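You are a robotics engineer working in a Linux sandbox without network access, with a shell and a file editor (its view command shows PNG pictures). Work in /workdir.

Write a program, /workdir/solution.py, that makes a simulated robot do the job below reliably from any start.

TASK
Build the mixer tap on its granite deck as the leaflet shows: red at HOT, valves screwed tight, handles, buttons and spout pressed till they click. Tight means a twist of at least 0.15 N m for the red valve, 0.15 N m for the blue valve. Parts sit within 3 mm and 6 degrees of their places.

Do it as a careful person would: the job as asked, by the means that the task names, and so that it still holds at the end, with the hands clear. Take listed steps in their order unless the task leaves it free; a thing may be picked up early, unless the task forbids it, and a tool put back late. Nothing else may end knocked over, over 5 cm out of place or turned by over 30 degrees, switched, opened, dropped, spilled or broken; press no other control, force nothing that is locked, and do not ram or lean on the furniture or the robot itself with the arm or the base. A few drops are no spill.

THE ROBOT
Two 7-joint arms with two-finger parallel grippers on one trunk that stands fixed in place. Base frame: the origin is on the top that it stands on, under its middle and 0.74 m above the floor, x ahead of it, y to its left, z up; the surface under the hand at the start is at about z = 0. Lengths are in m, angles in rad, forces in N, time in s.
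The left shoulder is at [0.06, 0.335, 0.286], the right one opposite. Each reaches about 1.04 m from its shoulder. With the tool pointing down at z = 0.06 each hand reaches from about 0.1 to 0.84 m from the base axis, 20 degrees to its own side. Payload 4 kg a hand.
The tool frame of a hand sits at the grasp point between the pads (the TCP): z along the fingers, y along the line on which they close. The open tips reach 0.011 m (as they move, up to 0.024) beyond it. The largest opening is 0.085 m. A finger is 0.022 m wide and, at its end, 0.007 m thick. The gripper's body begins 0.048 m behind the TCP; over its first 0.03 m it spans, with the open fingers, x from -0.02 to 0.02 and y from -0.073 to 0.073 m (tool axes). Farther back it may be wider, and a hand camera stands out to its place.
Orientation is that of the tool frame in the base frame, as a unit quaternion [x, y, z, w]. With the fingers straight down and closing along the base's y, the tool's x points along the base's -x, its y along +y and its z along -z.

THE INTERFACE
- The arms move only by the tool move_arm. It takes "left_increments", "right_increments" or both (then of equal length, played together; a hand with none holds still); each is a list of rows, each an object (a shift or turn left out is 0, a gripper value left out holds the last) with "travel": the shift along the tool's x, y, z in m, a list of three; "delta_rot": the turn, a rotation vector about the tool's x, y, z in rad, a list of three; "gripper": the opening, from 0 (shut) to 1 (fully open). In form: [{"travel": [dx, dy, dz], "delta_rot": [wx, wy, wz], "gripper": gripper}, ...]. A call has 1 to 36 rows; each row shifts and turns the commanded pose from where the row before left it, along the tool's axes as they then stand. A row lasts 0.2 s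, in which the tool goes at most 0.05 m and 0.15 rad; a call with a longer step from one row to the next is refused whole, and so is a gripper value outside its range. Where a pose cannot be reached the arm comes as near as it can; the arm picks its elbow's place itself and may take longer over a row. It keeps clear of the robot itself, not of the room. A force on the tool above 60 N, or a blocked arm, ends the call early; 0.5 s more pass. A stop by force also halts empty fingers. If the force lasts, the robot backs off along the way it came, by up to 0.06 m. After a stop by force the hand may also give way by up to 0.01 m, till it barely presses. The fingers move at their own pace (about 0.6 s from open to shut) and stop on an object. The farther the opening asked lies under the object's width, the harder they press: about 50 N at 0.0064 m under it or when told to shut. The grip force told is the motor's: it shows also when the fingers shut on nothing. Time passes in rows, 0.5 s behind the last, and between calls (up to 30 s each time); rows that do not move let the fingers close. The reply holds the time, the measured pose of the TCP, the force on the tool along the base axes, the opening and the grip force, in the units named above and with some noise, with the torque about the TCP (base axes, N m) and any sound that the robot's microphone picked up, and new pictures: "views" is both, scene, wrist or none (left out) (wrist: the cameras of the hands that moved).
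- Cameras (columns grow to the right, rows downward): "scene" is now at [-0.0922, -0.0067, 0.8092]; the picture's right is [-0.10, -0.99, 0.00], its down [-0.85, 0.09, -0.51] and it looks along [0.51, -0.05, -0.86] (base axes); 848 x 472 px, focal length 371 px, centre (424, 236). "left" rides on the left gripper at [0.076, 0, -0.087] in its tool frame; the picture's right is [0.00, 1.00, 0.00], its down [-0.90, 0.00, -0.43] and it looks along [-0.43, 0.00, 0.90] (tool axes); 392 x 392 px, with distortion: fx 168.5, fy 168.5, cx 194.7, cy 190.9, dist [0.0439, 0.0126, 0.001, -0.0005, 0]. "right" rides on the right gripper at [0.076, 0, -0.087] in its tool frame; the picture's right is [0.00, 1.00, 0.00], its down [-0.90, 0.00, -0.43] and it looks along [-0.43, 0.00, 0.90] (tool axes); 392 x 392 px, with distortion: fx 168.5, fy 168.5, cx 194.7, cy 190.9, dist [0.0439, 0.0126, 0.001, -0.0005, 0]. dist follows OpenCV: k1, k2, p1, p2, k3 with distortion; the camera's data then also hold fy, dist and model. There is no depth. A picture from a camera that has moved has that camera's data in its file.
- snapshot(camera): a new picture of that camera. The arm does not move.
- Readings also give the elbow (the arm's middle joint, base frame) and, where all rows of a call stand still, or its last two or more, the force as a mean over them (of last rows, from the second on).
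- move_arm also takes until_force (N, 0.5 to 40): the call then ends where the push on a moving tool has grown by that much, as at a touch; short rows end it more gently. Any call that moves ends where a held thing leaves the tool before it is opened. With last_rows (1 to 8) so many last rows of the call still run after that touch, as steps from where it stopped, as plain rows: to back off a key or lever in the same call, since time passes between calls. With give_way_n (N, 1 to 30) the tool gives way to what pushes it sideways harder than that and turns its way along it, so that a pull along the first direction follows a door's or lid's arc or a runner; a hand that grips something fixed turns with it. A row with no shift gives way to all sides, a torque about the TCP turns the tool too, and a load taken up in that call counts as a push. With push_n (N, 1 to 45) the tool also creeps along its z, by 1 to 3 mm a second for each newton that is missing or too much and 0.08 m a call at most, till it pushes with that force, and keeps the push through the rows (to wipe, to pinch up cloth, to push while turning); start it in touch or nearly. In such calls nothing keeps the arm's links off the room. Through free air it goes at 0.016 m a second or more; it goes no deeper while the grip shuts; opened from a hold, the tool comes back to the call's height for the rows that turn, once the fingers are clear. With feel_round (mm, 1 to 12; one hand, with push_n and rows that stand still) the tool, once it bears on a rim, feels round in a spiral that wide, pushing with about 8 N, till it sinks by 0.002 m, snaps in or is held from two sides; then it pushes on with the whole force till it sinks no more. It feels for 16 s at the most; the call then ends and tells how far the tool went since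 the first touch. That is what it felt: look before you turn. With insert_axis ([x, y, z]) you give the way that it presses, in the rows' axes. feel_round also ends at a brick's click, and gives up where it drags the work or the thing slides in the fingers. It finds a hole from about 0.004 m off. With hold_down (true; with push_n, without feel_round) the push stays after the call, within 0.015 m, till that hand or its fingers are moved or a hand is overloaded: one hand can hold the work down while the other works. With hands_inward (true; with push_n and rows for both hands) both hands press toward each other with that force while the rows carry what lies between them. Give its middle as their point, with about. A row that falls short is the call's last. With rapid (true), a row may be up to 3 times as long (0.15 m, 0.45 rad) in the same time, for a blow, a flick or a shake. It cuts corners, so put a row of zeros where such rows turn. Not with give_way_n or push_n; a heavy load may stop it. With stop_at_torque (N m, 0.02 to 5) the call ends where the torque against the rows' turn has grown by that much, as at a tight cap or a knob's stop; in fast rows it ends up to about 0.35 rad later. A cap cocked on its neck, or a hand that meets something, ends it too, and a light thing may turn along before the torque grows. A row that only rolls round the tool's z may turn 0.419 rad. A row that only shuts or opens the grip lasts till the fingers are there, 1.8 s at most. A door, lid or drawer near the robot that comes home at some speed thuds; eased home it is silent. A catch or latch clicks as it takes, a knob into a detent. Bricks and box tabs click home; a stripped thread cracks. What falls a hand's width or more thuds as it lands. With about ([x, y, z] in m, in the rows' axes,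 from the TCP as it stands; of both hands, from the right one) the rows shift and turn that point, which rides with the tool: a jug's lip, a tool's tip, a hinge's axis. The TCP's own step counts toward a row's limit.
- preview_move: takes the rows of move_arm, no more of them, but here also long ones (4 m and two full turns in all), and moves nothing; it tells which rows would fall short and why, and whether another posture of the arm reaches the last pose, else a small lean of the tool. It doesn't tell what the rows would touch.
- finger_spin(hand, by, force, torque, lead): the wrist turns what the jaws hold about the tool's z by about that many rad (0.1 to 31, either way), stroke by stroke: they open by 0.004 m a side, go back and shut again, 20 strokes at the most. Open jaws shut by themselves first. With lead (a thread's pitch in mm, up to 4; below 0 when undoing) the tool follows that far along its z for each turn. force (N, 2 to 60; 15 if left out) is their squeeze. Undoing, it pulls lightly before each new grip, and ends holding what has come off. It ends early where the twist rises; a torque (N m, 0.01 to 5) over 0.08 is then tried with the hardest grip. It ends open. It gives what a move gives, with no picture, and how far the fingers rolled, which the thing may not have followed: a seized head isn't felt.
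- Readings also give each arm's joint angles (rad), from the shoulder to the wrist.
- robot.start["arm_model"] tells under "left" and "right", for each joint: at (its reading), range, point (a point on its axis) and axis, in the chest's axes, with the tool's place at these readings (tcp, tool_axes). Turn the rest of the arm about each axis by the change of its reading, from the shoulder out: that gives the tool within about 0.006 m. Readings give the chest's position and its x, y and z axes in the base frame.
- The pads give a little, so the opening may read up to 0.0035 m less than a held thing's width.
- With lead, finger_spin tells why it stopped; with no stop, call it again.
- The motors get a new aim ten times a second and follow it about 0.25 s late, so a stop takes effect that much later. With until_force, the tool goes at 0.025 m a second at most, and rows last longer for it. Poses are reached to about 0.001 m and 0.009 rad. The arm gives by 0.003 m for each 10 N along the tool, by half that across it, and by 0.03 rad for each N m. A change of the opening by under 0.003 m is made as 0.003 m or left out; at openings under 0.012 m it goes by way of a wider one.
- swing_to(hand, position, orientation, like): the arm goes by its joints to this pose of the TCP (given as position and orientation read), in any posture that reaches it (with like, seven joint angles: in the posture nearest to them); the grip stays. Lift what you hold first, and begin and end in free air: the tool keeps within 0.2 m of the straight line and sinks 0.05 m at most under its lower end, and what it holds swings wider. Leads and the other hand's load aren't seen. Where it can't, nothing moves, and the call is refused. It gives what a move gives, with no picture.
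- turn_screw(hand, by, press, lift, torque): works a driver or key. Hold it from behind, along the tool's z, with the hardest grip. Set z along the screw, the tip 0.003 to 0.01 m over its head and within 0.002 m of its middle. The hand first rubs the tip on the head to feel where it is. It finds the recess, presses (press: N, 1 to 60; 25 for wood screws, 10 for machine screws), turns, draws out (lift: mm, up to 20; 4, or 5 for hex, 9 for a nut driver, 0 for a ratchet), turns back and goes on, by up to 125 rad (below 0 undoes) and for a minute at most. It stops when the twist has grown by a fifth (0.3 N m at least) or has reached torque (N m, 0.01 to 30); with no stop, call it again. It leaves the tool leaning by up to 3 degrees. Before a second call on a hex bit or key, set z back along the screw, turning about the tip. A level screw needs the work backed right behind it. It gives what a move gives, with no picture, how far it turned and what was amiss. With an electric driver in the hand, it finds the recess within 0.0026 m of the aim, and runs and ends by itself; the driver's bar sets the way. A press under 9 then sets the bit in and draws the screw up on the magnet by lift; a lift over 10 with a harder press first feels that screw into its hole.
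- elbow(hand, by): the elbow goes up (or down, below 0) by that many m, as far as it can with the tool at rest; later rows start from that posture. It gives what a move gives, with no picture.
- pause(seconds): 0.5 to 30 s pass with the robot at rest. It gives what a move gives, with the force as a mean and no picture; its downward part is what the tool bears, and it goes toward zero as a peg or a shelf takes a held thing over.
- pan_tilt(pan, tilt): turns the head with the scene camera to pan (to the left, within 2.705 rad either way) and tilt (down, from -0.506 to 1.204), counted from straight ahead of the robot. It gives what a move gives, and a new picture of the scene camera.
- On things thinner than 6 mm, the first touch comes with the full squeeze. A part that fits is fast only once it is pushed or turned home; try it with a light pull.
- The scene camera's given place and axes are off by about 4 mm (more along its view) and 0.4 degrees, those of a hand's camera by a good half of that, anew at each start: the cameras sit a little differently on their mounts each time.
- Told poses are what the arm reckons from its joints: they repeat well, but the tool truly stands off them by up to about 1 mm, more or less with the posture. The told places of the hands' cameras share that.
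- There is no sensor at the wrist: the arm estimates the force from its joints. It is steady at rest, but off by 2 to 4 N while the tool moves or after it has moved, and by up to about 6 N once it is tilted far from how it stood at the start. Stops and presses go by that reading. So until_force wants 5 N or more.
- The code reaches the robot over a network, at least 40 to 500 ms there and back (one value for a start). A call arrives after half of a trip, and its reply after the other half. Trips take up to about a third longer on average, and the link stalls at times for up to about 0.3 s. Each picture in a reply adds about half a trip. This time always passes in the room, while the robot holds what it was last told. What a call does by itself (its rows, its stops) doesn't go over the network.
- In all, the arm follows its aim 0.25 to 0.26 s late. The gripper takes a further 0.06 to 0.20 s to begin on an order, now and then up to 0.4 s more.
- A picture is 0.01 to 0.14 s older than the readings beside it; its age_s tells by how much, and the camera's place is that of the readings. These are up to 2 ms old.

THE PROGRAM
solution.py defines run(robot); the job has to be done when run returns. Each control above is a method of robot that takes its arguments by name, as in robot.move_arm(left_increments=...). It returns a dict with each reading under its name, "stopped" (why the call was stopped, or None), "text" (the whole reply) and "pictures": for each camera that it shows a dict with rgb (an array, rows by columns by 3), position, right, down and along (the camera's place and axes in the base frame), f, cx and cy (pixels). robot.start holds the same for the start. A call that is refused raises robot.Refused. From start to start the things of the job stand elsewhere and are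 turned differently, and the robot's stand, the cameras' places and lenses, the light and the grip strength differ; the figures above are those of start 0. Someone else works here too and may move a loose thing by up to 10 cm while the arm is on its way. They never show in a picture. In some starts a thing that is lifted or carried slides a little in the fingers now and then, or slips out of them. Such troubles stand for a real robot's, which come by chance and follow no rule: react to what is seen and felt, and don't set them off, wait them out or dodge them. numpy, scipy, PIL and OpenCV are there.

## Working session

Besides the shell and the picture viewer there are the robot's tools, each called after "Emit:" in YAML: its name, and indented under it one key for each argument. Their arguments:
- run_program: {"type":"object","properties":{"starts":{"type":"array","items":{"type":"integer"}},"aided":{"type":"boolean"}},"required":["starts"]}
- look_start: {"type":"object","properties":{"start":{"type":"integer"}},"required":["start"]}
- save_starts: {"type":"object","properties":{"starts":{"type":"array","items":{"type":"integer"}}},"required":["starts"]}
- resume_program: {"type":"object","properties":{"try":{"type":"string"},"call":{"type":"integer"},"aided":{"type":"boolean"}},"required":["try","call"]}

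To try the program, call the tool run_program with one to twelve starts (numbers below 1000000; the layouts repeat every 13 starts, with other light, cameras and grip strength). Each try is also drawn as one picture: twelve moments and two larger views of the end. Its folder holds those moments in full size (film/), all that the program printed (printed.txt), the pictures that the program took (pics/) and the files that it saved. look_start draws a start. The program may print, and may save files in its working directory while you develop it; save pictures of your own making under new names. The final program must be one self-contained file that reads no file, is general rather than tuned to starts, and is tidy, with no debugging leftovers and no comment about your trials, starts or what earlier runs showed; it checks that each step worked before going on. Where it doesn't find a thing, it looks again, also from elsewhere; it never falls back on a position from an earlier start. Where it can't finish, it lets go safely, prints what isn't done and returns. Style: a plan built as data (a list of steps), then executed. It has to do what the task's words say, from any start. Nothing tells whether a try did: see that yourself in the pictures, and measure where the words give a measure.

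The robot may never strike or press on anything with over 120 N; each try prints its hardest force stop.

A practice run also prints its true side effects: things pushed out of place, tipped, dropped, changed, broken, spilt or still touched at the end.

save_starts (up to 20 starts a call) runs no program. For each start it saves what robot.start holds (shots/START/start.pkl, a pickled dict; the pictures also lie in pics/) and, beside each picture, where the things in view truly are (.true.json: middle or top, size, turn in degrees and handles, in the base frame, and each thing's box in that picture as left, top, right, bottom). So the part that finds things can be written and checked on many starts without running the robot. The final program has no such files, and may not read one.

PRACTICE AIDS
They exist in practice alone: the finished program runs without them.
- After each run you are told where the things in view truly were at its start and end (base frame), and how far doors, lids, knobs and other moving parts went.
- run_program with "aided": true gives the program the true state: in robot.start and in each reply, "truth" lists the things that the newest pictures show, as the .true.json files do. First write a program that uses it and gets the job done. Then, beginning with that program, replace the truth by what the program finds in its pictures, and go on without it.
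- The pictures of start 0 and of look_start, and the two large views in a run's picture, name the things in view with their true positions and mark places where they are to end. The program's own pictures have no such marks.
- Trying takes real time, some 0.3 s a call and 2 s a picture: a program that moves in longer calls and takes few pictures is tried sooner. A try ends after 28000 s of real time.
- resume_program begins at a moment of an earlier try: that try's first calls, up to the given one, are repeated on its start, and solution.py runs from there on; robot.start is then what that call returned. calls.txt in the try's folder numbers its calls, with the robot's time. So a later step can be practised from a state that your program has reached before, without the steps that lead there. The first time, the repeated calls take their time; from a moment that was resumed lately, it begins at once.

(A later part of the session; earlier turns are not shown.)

View /workdir/v/m0.png

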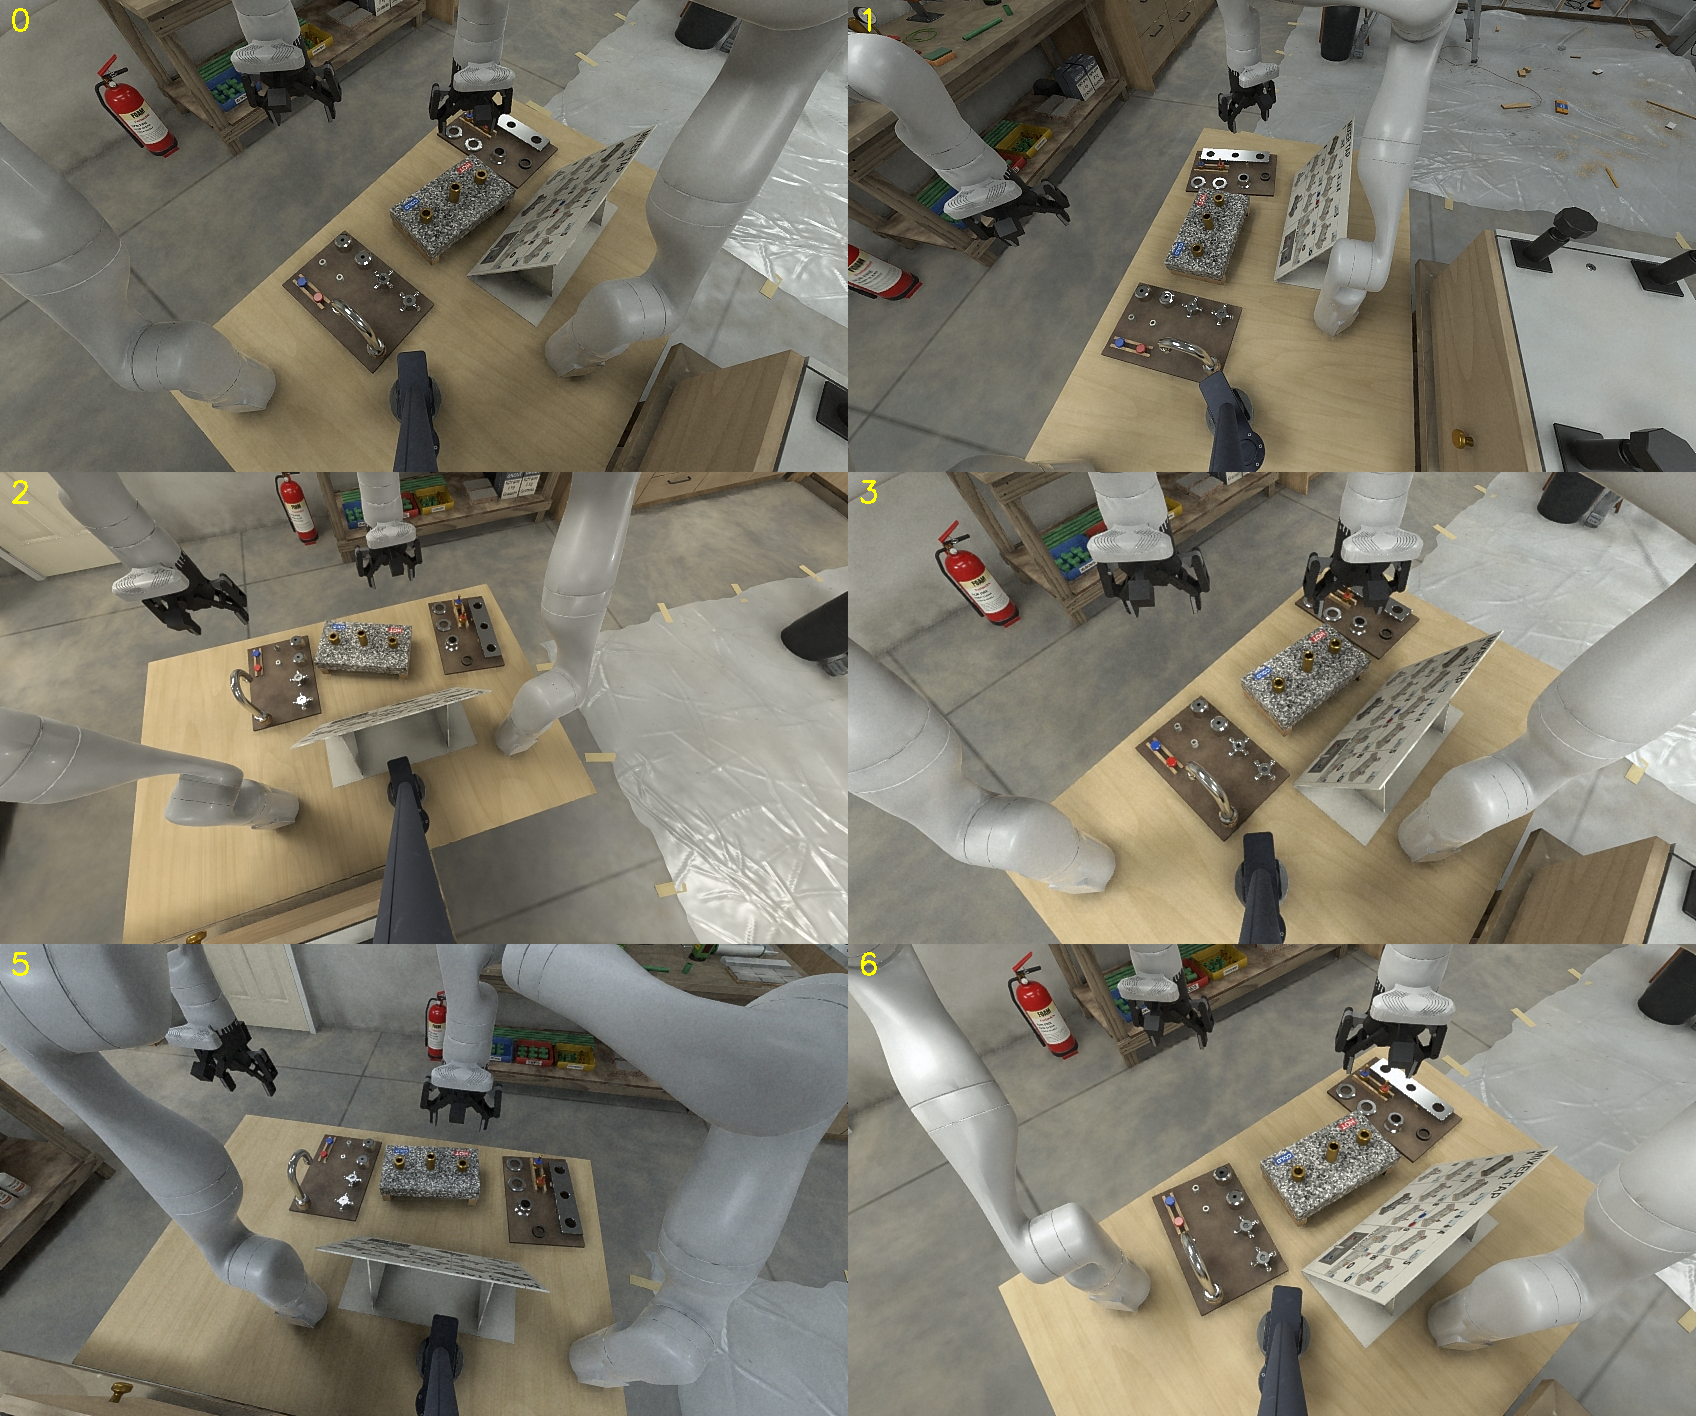

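View /workdir/v/m1.png

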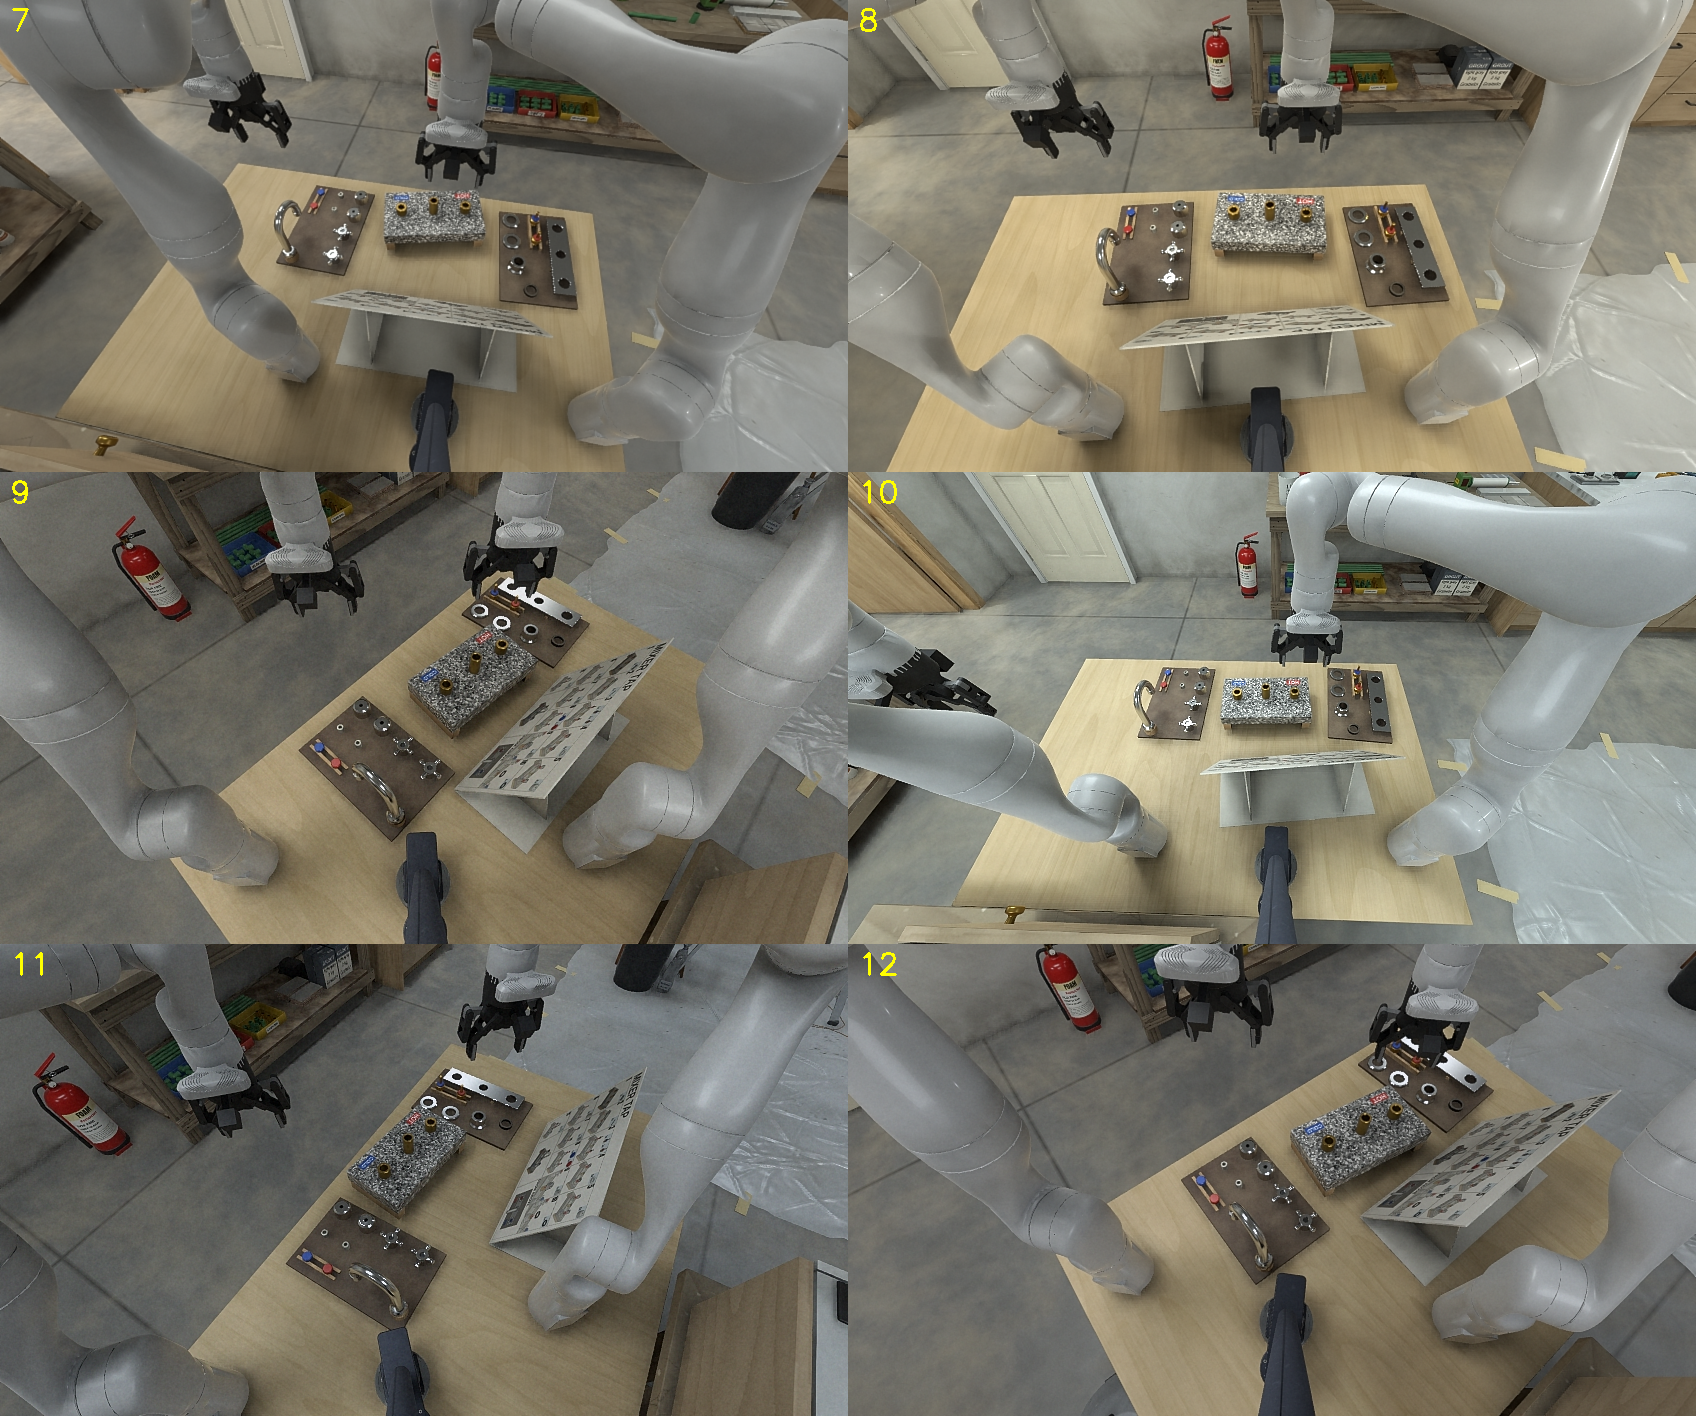

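```bash
cd /workdir; python3 -c "
import json,pickle,cv2,numpy as np
def crop(s,cam,box,k):
    st=pickle.load(open(f'shots/{s}/start.pkl','rb'))
    im=st['pictures'][cam]['rgb'][:,:,::-1]
    x0,y0,x1,y1=box
    return cv2.resize(im[y0:y1,x0:x1],None,fx=k,fy=k,interpolation=cv2.INTER_CUBIC)
cv2.imwrite('v/a.png',crop(8,'scene',(230,180,620,420),4))
ims=[crop(s,c,(0,0,392,392),1) for s in (0,1,2,3,5,6,7,8) for c in ('left','right')]
cv2.imwrite('v/b.png',np.vstack([np.hstack(ims[i:i+4]) for i in (0,4,8,12)]))
"
```

```text
(no output)
```

View /workdir/v/a.png

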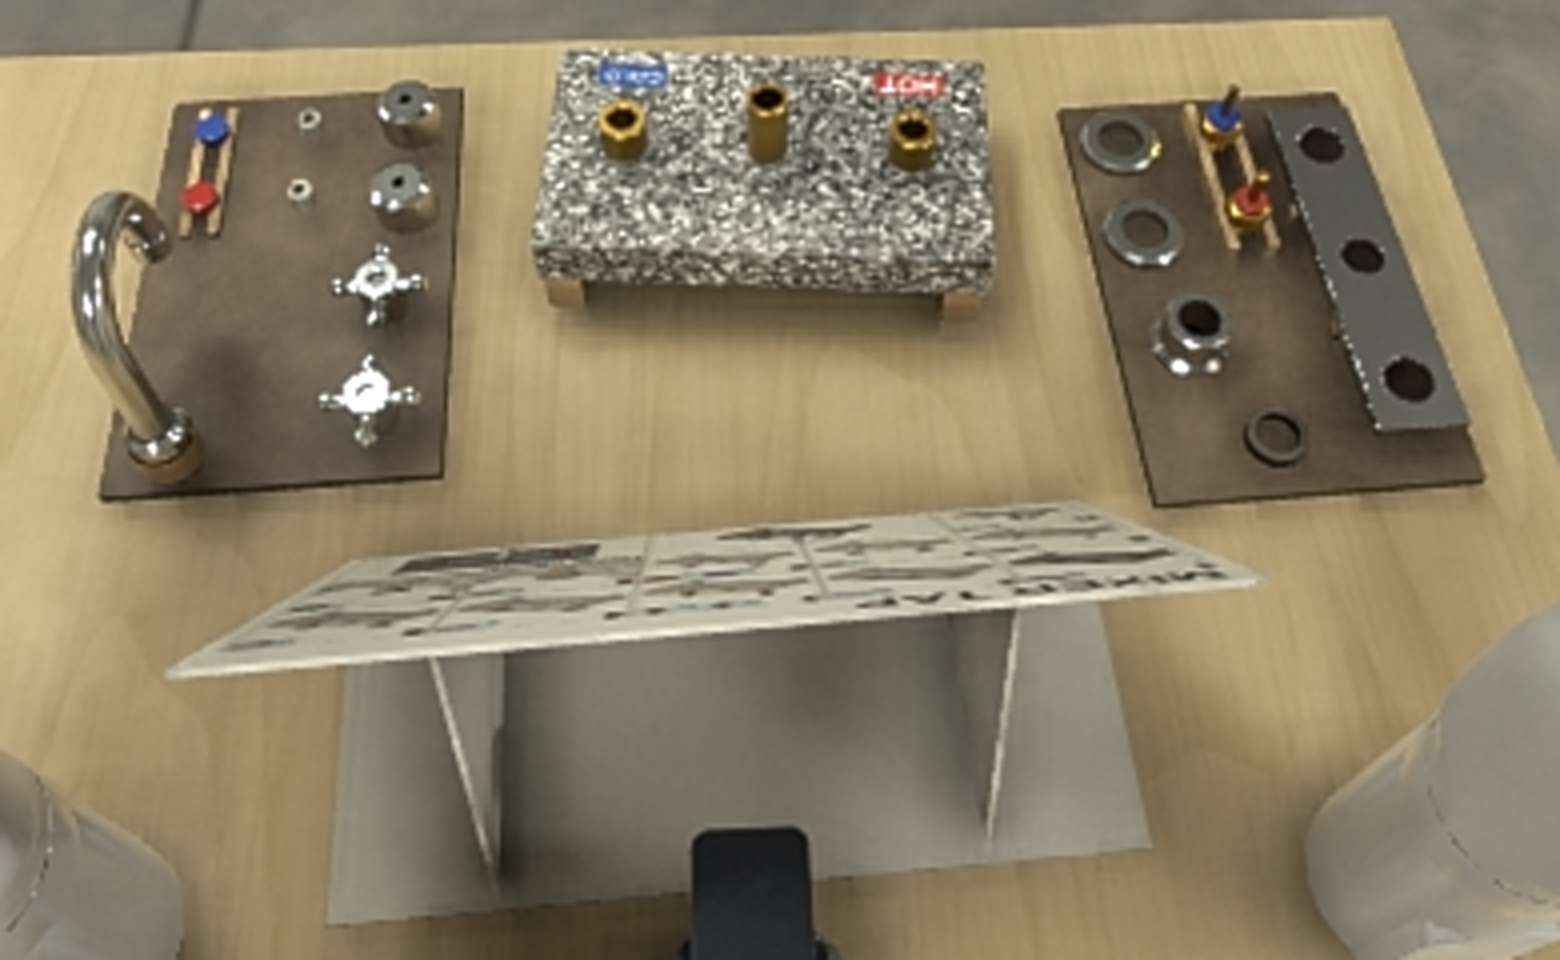

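View /workdir/v/b.png

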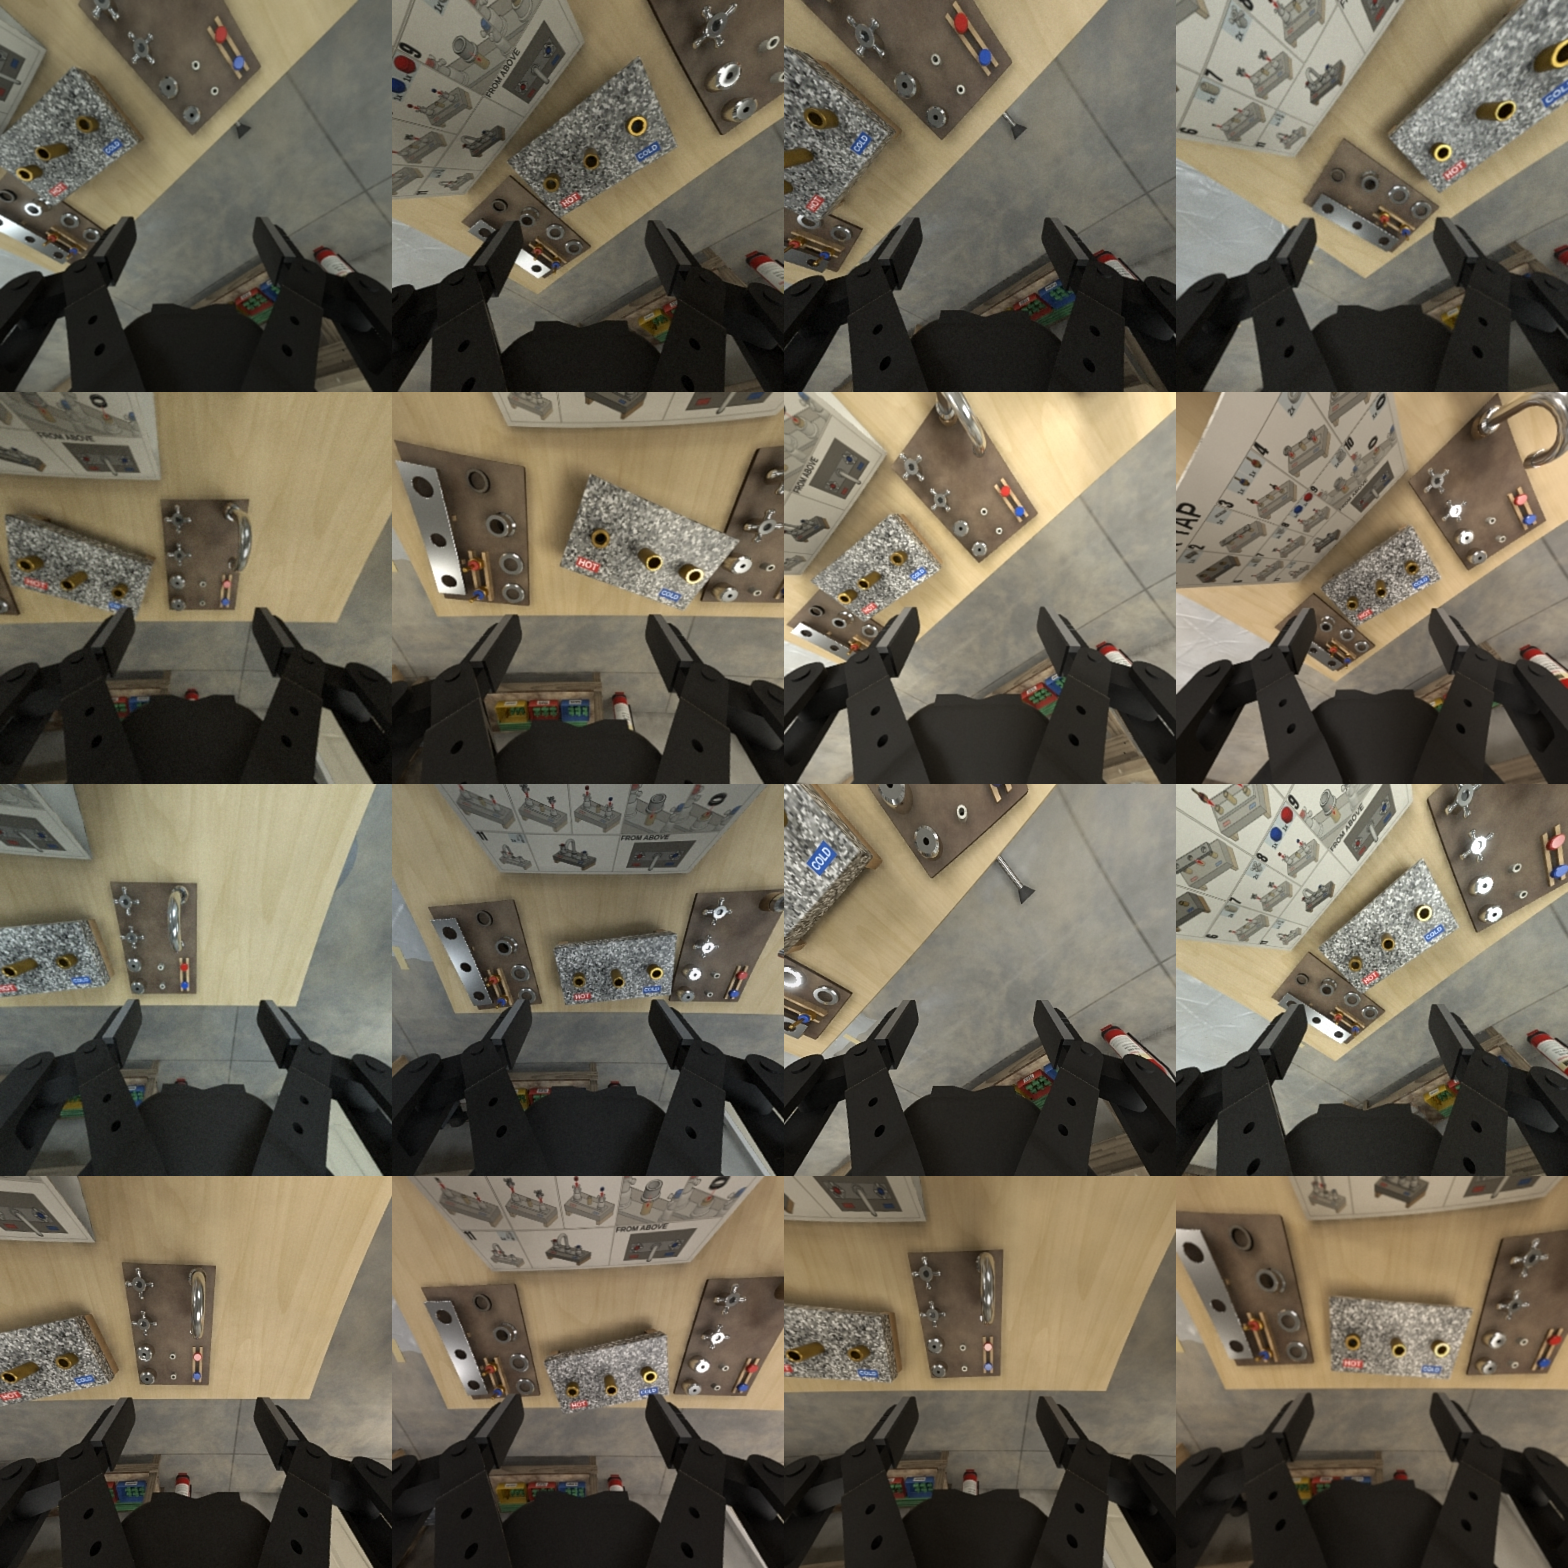

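Emit:
look_start:
  start: 8

```text
t: 0.0
left_position: [0.4383, 0.3217, 0.3497]
left_orientation: [0.0, 1.0, -0.002, 0.0]
left_ft_force: [0.0, 0.0, 0.0]
left_wrist_torque: [0.0, 0.0, 0.0]
left_grip_width: 0.0851
left_finger_force: 0.1
left_joint angles: [-0.89, 0.447, -1.374, 1.518, 0.435, 1.532, 2.662]
left_elbow: [0.1631, 0.473, 0.6679]
right_position: [0.4534, -0.0785, 0.3331]
right_orientation: [0.001, 1.0, 0.0, 0.0]
right_ft_force: [0.0, 0.0, 0.0]
right_wrist_torque: [0.0, 0.0, 0.0]
right_grip_width: 0.0851
right_finger_force: 0.1
right_joint angles: [0.368, 0.396, -0.311, 1.297, 0.12, 1.466, 2.471]
right_elbow: [0.2119, -0.2768, 0.675]
chest position: [-0.0002, 0.0, 0.2858]
chest axes: [[1.0, -0.0004, 0.0], [0.0004, 1.0, 0.0], [0.0, 0.0, 1.0]]
head pan, tilt: [-0.04, 0.96]
pictures: runs/002_start8/pics/000_scene.png, runs/002_start8/pics/000_right.png, runs/002_start8/pics/000_left.png
```

```bash
cd /workdir; mkdir -p dev; cat > dev/base.py <<'EOF'
import numpy as np, cv2, pickle, time
from scipy.spatial.transform import Rotation as Rot

def tool_down(yaw):
    """fingers down; yaw = direction of -tool x (the way the camera looks)"""
    c, s = np.cos(yaw), np.sin(yaw)
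    return np.array([[-c, -s, 0], [-s, c, 0], [0, 0, -1.0]])

def ray(cam, uv):
    uv = np.atleast_2d(np.asarray(uv, float))
    K = np.array([[cam['f'],0,cam['cx']],[0,cam.get('fy',cam['f']),cam['cy']],[0,0,1]])
    d = np.asarray(cam.get('dist', np.zeros(5)), float)
    n = cv2.undistortPointsIter(uv[:,None,:], K, d, None, None, (3,50,1e-9))[:,0]
    return n[:,:1]*np.asarray(cam['right']) + n[:,1:]*np.asarray(cam['down']) + np.asarray(cam['along'])

def on_plane(cam, uv, z):
    r = ray(cam, uv); p = np.asarray(cam['position'])
    return p + r*((z-p[2])/r[:,2])[:,None]

def project(cam, P):
    d = np.asarray(P, float) - np.asarray(cam['position'])
    z = d@np.asarray(cam['along'])
    x = d@np.asarray(cam['right'])/z; y = d@np.asarray(cam['down'])/z
    k1,k2,p1,p2,k3 = cam.get('dist', np.zeros(5))
    r2 = x*x+y*y; g = 1+r2*(k1+r2*(k2+r2*k3))
    xd = x*g+2*p1*x*y+p2*(r2+2*x*x); yd = y*g+p1*(r2+2*y*y)+2*p2*x*y
    return np.stack([cam['f']*xd+cam['cx'], cam.get('fy',cam['f'])*yd+cam['cy']], -1)

class Rig:
    def __init__(s, robot):
        s.robot = robot; s.last = dict(robot.start); s.log = []
    def pose(s, h):
        return np.array(s.last[h+'_position']), Rot.from_quat(s.last[h+'_orientation']).as_matrix()
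    def call(s, name, **kw):
        r = getattr(s.robot, name)(**kw)
        s.last.update(r)
        return r
    def rows(s, p0, R0, p1, R1, step=0.04, turn=0.14, grip=None):
        rv = Rot.from_matrix(R0.T@R1).as_rotvec()
        n = max(1, int(np.ceil(max(np.linalg.norm(p1-p0)/step, np.linalg.norm(rv)/turn))))
        out = []
        for i in range(n):
            R = R0@Rot.from_rotvec(rv*i/n).as_matrix()
            row = dict(travel=(R.T@(p1-p0)/n).tolist(), delta_rot=(rv/n).tolist())
            if grip is not None: row['gripper'] = grip
            out.append(row)
        return out
    def go(s, h, p, R=None, step=0.04, grip=None, **kw):
        p0, R0 = s.pose(h)
        if R is None: R = R0
        rows = s.rows(p0, R0, np.array(p, float), R, step, grip=grip)
        while rows:
            r = s.call('move_arm', **{h+'_increments': rows[:36]}, **kw)
            rows = rows[36:]
            if r['stopped']: print('STOP', r['stopped']); break
        p1, R1 = s.pose(h)
        print(h, 'go', np.round(p,4), 'err', np.round((p1-p)*1000,1), np.round(Rot.from_matrix(R.T@R1).as_rotvec(),3), 'J', s.last[h+'_joint angles'], 'F', s.last[h+'_ft_force'])
        return r
    def snap(s, cam, tag=''):
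        r = s.robot.snapshot(camera=cam)
        pic = r['pictures'][cam]
        s.log.append(dict(tag=tag, cam=cam, pic=pic, read={k:v for k,v in {**s.last, **r}.items() if k not in('pictures','arm_model')}))
        return pic
    def dump(s, name='log.pkl'):
        pickle.dump(s.log, open(name,'wb'))

CAM_P = np.array([0.076,0,-0.087])
CAM_R = np.array([[0,1,0],[-0.9034,0,-0.4287],[-0.4287,0,0.9034]]).T  # columns right, down, along in tool
def cam_pose(eye, target, up=(0,0,1)):
    a = np.array(target,float)-eye; a/=np.linalg.norm(a)
    r = np.cross(a, up); r/=np.linalg.norm(r); d = np.cross(a, r)
    Rc = np.stack([r,d,a],1)
    R = Rot.from_matrix(Rc@CAM_R.T).as_matrix()
    return np.array(eye)-R@CAM_P, R
EOF
python3 -c "
import sys; sys.path.insert(0,'dev')
from base import *
st=pickle.load(open('shots/8/start.pkl','rb'))
c=st['pictures']['scene']
f=lambda x,y:(230+x/4,180+y/4)
print(on_plane(c,[f(355,562),f(1085,502),f(330,922),f(1150,848)],0.0))
for z in (0.2,0.25,0.3,0.35): print(on_plane(c,[f(168,674),f(1270,580)],z))
print(on_plane(c,[f(102,495),f(440,472),f(463,90),f(178,103)],0.009))
print(on_plane(c,[f(1058,108),f(1338,95),f(1484,478),f(1155,503)],0.009))
print(on_plane(c,[f(168,465)],0.02))
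for z in (0.06,0.08,0.09,0.1,0.11,.123): print(z,on_plane(c,[f(533,243),f(993,262),f(987,62),f(568,50),f(622,118),f(768,98),f(914,127)],z).round(3).tolist())
"
```

```text
[[ 0.25480544  0.22614489  0.        ]
 [ 0.27452693 -0.20079021  0.        ]
 [ 0.06333096  0.21562052  0.        ]
 [ 0.08114789 -0.20336433  0.        ]]
[[ 0.12463119  0.24175666  0.2       ]
 [ 0.14620011 -0.22624266  0.2       ]]
[[ 0.10739232  0.22184645  0.25      ]
 [ 0.12720596 -0.20806699  0.25      ]]
[[ 0.09015346  0.20193624  0.3       ]
 [ 0.10821181 -0.18989131  0.3       ]]
[[ 0.07291459  0.18202603  0.35      ]
 [ 0.08921766 -0.17171564  0.35      ]]
[[0.29881573 0.37693712 0.009     ]
 [0.30542394 0.1800971  0.009     ]
 [0.60101913 0.1898902  0.009     ]
 [0.59736097 0.38875453 0.009     ]]
[[ 0.56728911 -0.22751566  0.009     ]
 [ 0.57088773 -0.42638209  0.009     ]
 [ 0.27598896 -0.43663594  0.009     ]
 [ 0.26820713 -0.23940047  0.009     ]]
[[0.31116621 0.33726399 0.02      ]]
0.06 [[0.433, 0.125, 0.06], [0.407, -0.156, 0.06], [0.567, -0.172, 0.06], [0.59, 0.11, 0.06], [0.529, 0.072, 0.06], [0.542, -0.024, 0.06], [0.514, -0.117, 0.06]]
0.08 [[0.419, 0.122, 0.08], [0.394, -0.152, 0.08], [0.55, -0.167, 0.08], [0.572, 0.107, 0.08], [0.513, 0.07, 0.08], [0.526, -0.023, 0.08], [0.498, -0.114, 0.08]]
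0.09 [[0.412, 0.12, 0.09], [0.387, -0.149, 0.09], [0.541, -0.165, 0.09], [0.563, 0.105, 0.09], [0.505, 0.069, 0.09], [0.517, -0.023, 0.09], [0.49, -0.113, 0.09]]
0.1 [[0.405, 0.118, 0.1], [0.381, -0.147, 0.1], [0.533, -0.163, 0.1], [0.554, 0.104, 0.1], [0.497, 0.068, 0.1], [0.509, -0.023, 0.1], [0.482, -0.111, 0.1]]
0.11 [[0.398, 0.117, 0.11], [0.374, -0.145, 0.11], [0.524, -0.16, 0.11], [0.545, 0.102, 0.11], [0.488, 0.067, 0.11], [0.501, -0.022, 0.11], [0.474, -0.11, 0.11]]
0.123 [[0.389, 0.114, 0.123], [0.366, -0.143, 0.123], [0.513, -0.158, 0.123], [0.533, 0.1, 0.123], [0.478, 0.066, 0.123], [0.49, -0.022, 0.123], [0.464, -0.108, 0.123]]
```

```bash
cd /workdir; cat > dev/p1.py <<'EOF'
def run(robot):
    g = Rig(robot)
    g.go('right', [0.47,-0.08,0.34], tool_down(-1.6))
    g.go('right', [0.47,-0.08,0.34], tool_down(-3.1))
    n = np.array([0.866,0.04,0.5]); up = np.array([-0.5,-0.023,0.866]); side = np.cross(up,n)
    c = np.array([0.187,0.01,0.135])
    for d,u,v in [(0.25,0,0.04),(0.17,-0.13,0.09),(0.17,0,0.09),(0.17,0.13,0.09),(0.16,0.13,0.02),(0.16,0,0.02),(0.16,-0.13,0.02)]:
        t = c+u*side+v*up
        p,R = cam_pose(t+d*n, t-0.03*up, up=(0,0,-1))
        g.go('right', p, R)
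        g.snap('right','leaflet')
    g.go('right',[0.42,-0.1,0.28], tool_down(-3.1))
    g.go('right',[0.42,-0.1,0.28], tool_down(-1.57))
    g.dump()
EOF
cat dev/base.py dev/p1.py > solution.py
```

```text
(no output)
```

Emit:
run_program:
  starts: [8]
  aided: true

```text
start 8: the program ran to its end; ended at 27 s after 18 calls; force stops 0; side effects: none; picture: runs/003_start8/film.png
truly, at the start (base frame, m): granite tap deck middle [0.487, -0.025, 0.062], turned 85.0 degrees; cover plate middle [0.421, -0.403, 0.022], turned -178.0 degrees; flat rosette middle [0.528, -0.268, 0.014], turned 92.0 degrees; bell shroud middle [0.566, 0.216, 0.024], turned 92.0 degrees; spline sleeve middle [0.563, 0.284, 0.017], turned 92.0 degrees; flat rosette middle [0.453, -0.271, 0.014], turned 92.0 degrees; bell shroud middle [0.496, 0.214, 0.024], turned 92.0 degrees; spline sleeve middle [0.503, 0.282, 0.017], turned 92.0 degrees; tall spout collar middle [0.372, -0.285, 0.024], turned 92.0 degrees; spout bush middle [0.303, -0.322, 0.014], turned 92.0 degrees; red valve middle [0.459, -0.336, 0.04], turned 92.0 degrees; cross handle middle [0.42, 0.219, 0.026], turned 92.0 degrees; red button middle [0.501, 0.347, 0.018], turned 92.0 degrees; blue valve middle [0.529, -0.334, 0.04], turned 92.0 degrees; cross handle middle [0.34, 0.216, 0.026], turned 92.0 degrees; blue button middle [0.558, 0.349, 0.018], turned 92.0 degrees
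truly, at the end (base frame, m): granite tap deck middle [0.487, -0.025, 0.062], turned 85.0 degrees; cover plate middle [0.421, -0.403, 0.022], turned -178.0 degrees; flat rosette middle [0.528, -0.268, 0.014], turned 92.0 degrees; bell shroud middle [0.566, 0.216, 0.024], turned 92.0 degrees; spline sleeve middle [0.563, 0.284, 0.017], turned 92.0 degrees; flat rosette middle [0.453, -0.271, 0.014], turned 92.0 degrees; bell shroud middle [0.496, 0.214, 0.024], turned 92.0 degrees; spline sleeve middle [0.503, 0.282, 0.017], turned 92.0 degrees; tall spout collar middle [0.372, -0.285, 0.024], turned 92.0 degrees; spout bush middle [0.303, -0.322, 0.014], turned 92.0 degrees; red valve middle [0.459, -0.336, 0.04], turned 92.0 degrees; cross handle middle [0.42, 0.219, 0.026], turned 92.0 degrees; red button middle [0.501, 0.347, 0.018], turned 92.0 degrees; blue valve middle [0.529, -0.334, 0.04], turned 92.0 degrees; cross handle middle [0.34, 0.216, 0.026], turned 92.0 degrees; blue button middle [0.558, 0.349, 0.018], turned 92.0 degrees
right go [ 0.47 -0.08  0.34] err [-0.2  0.4  0.9] [ 0.003 -0.003 -0.001] J [0.539, 0.41, -0.012, 1.229, 0.005, 1.506, 0.993] F [-0.4, 1.6, -1.7]
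right go [ 0.47 -0.08  0.34] err [ 0.   0.6 -1.2] [ 0.  0. -0.] J [0.73, 0.41, 0.297, 1.246, -0.117, 1.501, -0.407] F [-1.7, 1.5, -1.2]
right go [0.2758 0.0141 0.2531] err [ 0.1 -0.   0.1] [ 0.001  0.    -0.001] J [0.878, 0.529, 0.175, 1.445, -0.38, 1.574, -0.586] F [1.5, 2.5, -1.8]
right go [ 0.19   -0.1201  0.2505] err [-0.3 -0.9 -0.4] [0.006 0.001 0.002] J [0.845, 0.164, 0.185, 1.979, -0.283, 1.367, -0.506] F [0.4, 1.6, -3.6]
right go [0.184  0.0099 0.2505] err [-0.3  1.3 -0.8] [-0.009  0.    -0.003] J [1.035, 0.37, 0.127, 1.686, -0.367, 1.398, -0.738] F [1.0, 1.4, -2.0]
right go [0.178  0.1399 0.2505] err [ 0.3 -0.5  1. ] [0.002 0.005 0.003] J [1.138, 0.595, 0.084, 1.302, -0.408, 1.487, -0.934] F [0.7, 0.5, -2.6]
right go [0.2048 0.1411 0.1838] err [ 0.2 -0.1 -0.8] [ 0.004 -0.01   0.002] J [1.089, 0.695, 0.077, 1.356, -0.414, 1.361, -0.84] F [0.5, 2.8, -2.1]
right go [0.2108 0.0111 0.1838] err [-0.1 -0.5  0.5] [ 0.001  0.008 -0.001] J [0.981, 0.473, 0.119, 1.756, -0.374, 1.227, -0.639] F [0.4, 1.3, -3.1]
right go [ 0.2168 -0.1189  0.1838] err [0.6 0.2 0.5] [-0.003  0.002 -0.002] J [0.787, 0.314, 0.169, 2.028, -0.293, 1.18, -0.403] F [-1.1, 5.4, -1.9]
right go [ 0.42 -0.1   0.28] err [ 1.   0.4 -1.4] [-0.002 -0.006 -0.002] J [0.768, 0.319, 0.281, 1.574, -0.093, 1.267, -0.429] F [-0.4, 3.7, -1.5]
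right go [ 0.42 -0.1   0.28] err [-0.3  0.1  0.4] [-0.004 -0.001  0.004] J [0.55, 0.307, -0.026, 1.578, 0.012, 1.253, 0.99] F [-2.1, 2.1, -1.3]
```

```bash
cd /workdir; ls -R runs/003_start8 | head -60; cat runs/003_start8/calls.txt; python3 -c "
import sys; sys.path.insert(0,'dev')
from base import *
import glob
L=pickle.load(open(glob.glob('runs/003_start8/**/log.pkl',recursive=True)[0],'rb'))
ims=[cv2.resize(l['pic']['rgb'][::-1,::-1,::-1],None,fx=2,fy=2,interpolation=cv2.INTER_CUBIC) for l in L]
cv2.imwrite('v/a.png',np.vstack([np.hstack(ims[0:2]),np.hstack(ims[2:4])]))
print(L[0]['read'].keys())
"
```

```text
runs/003_start8:
calls.txt
film
film.png
log.pkl
pics
printed.txt
solution.py

runs/003_start8/film:
00_0s.png
01_0s.png
02_6s.png
03_6s.png
04_13s.png
05_13s.png
06_19s.png
07_19s.png
08_27s.png
09_27s.png
10_27s.png
11_27s.png

runs/003_start8/pics:
000_left.json
000_left.png
000_right.json
000_right.png
000_scene.json
000_scene.png
005_right.json
005_right.png
007_right.json
007_right.png
010_right.json
010_right.png
012_right.json
012_right.png
014_right.json
014_right.png
017_right.json
017_right.png
019_right.json
019_right.png
1 3.1 s move_arm
2 6.1 s move_arm
3 8.3 s move_arm
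4 8.7 s snapshot
5 10.6 s move_arm
6 11.0 s snapshot
7 12.8 s move_arm
8 13.1 s snapshot
9 15.1 s move_arm
10 15.4 s snapshot
11 16.8 s move_arm
12 17.1 s snapshot
13 18.9 s move_arm
14 19.3 s snapshot
15 21.2 s move_arm
16 21.6 s snapshot
17 23.8 s move_arm
18 26.8 s move_arm
dict_keys(['stopped', 'text', 't', 'left_position', 'left_orientation', 'left_ft_force', 'left_wrist_torque', 'left_grip_width', 'left_finger_force', 'left_joint angles', 'left_elbow', 'right_position', 'right_orientation', 'right_ft_force', 'right_wrist_torque', 'right_grip_width', 'right_finger_force', 'right_joint angles', 'right_elbow', 'chest position', 'chest axes', 'head pan, tilt', 'truth', "right joints allow a turn about the tool's z of", 'taken'])
```

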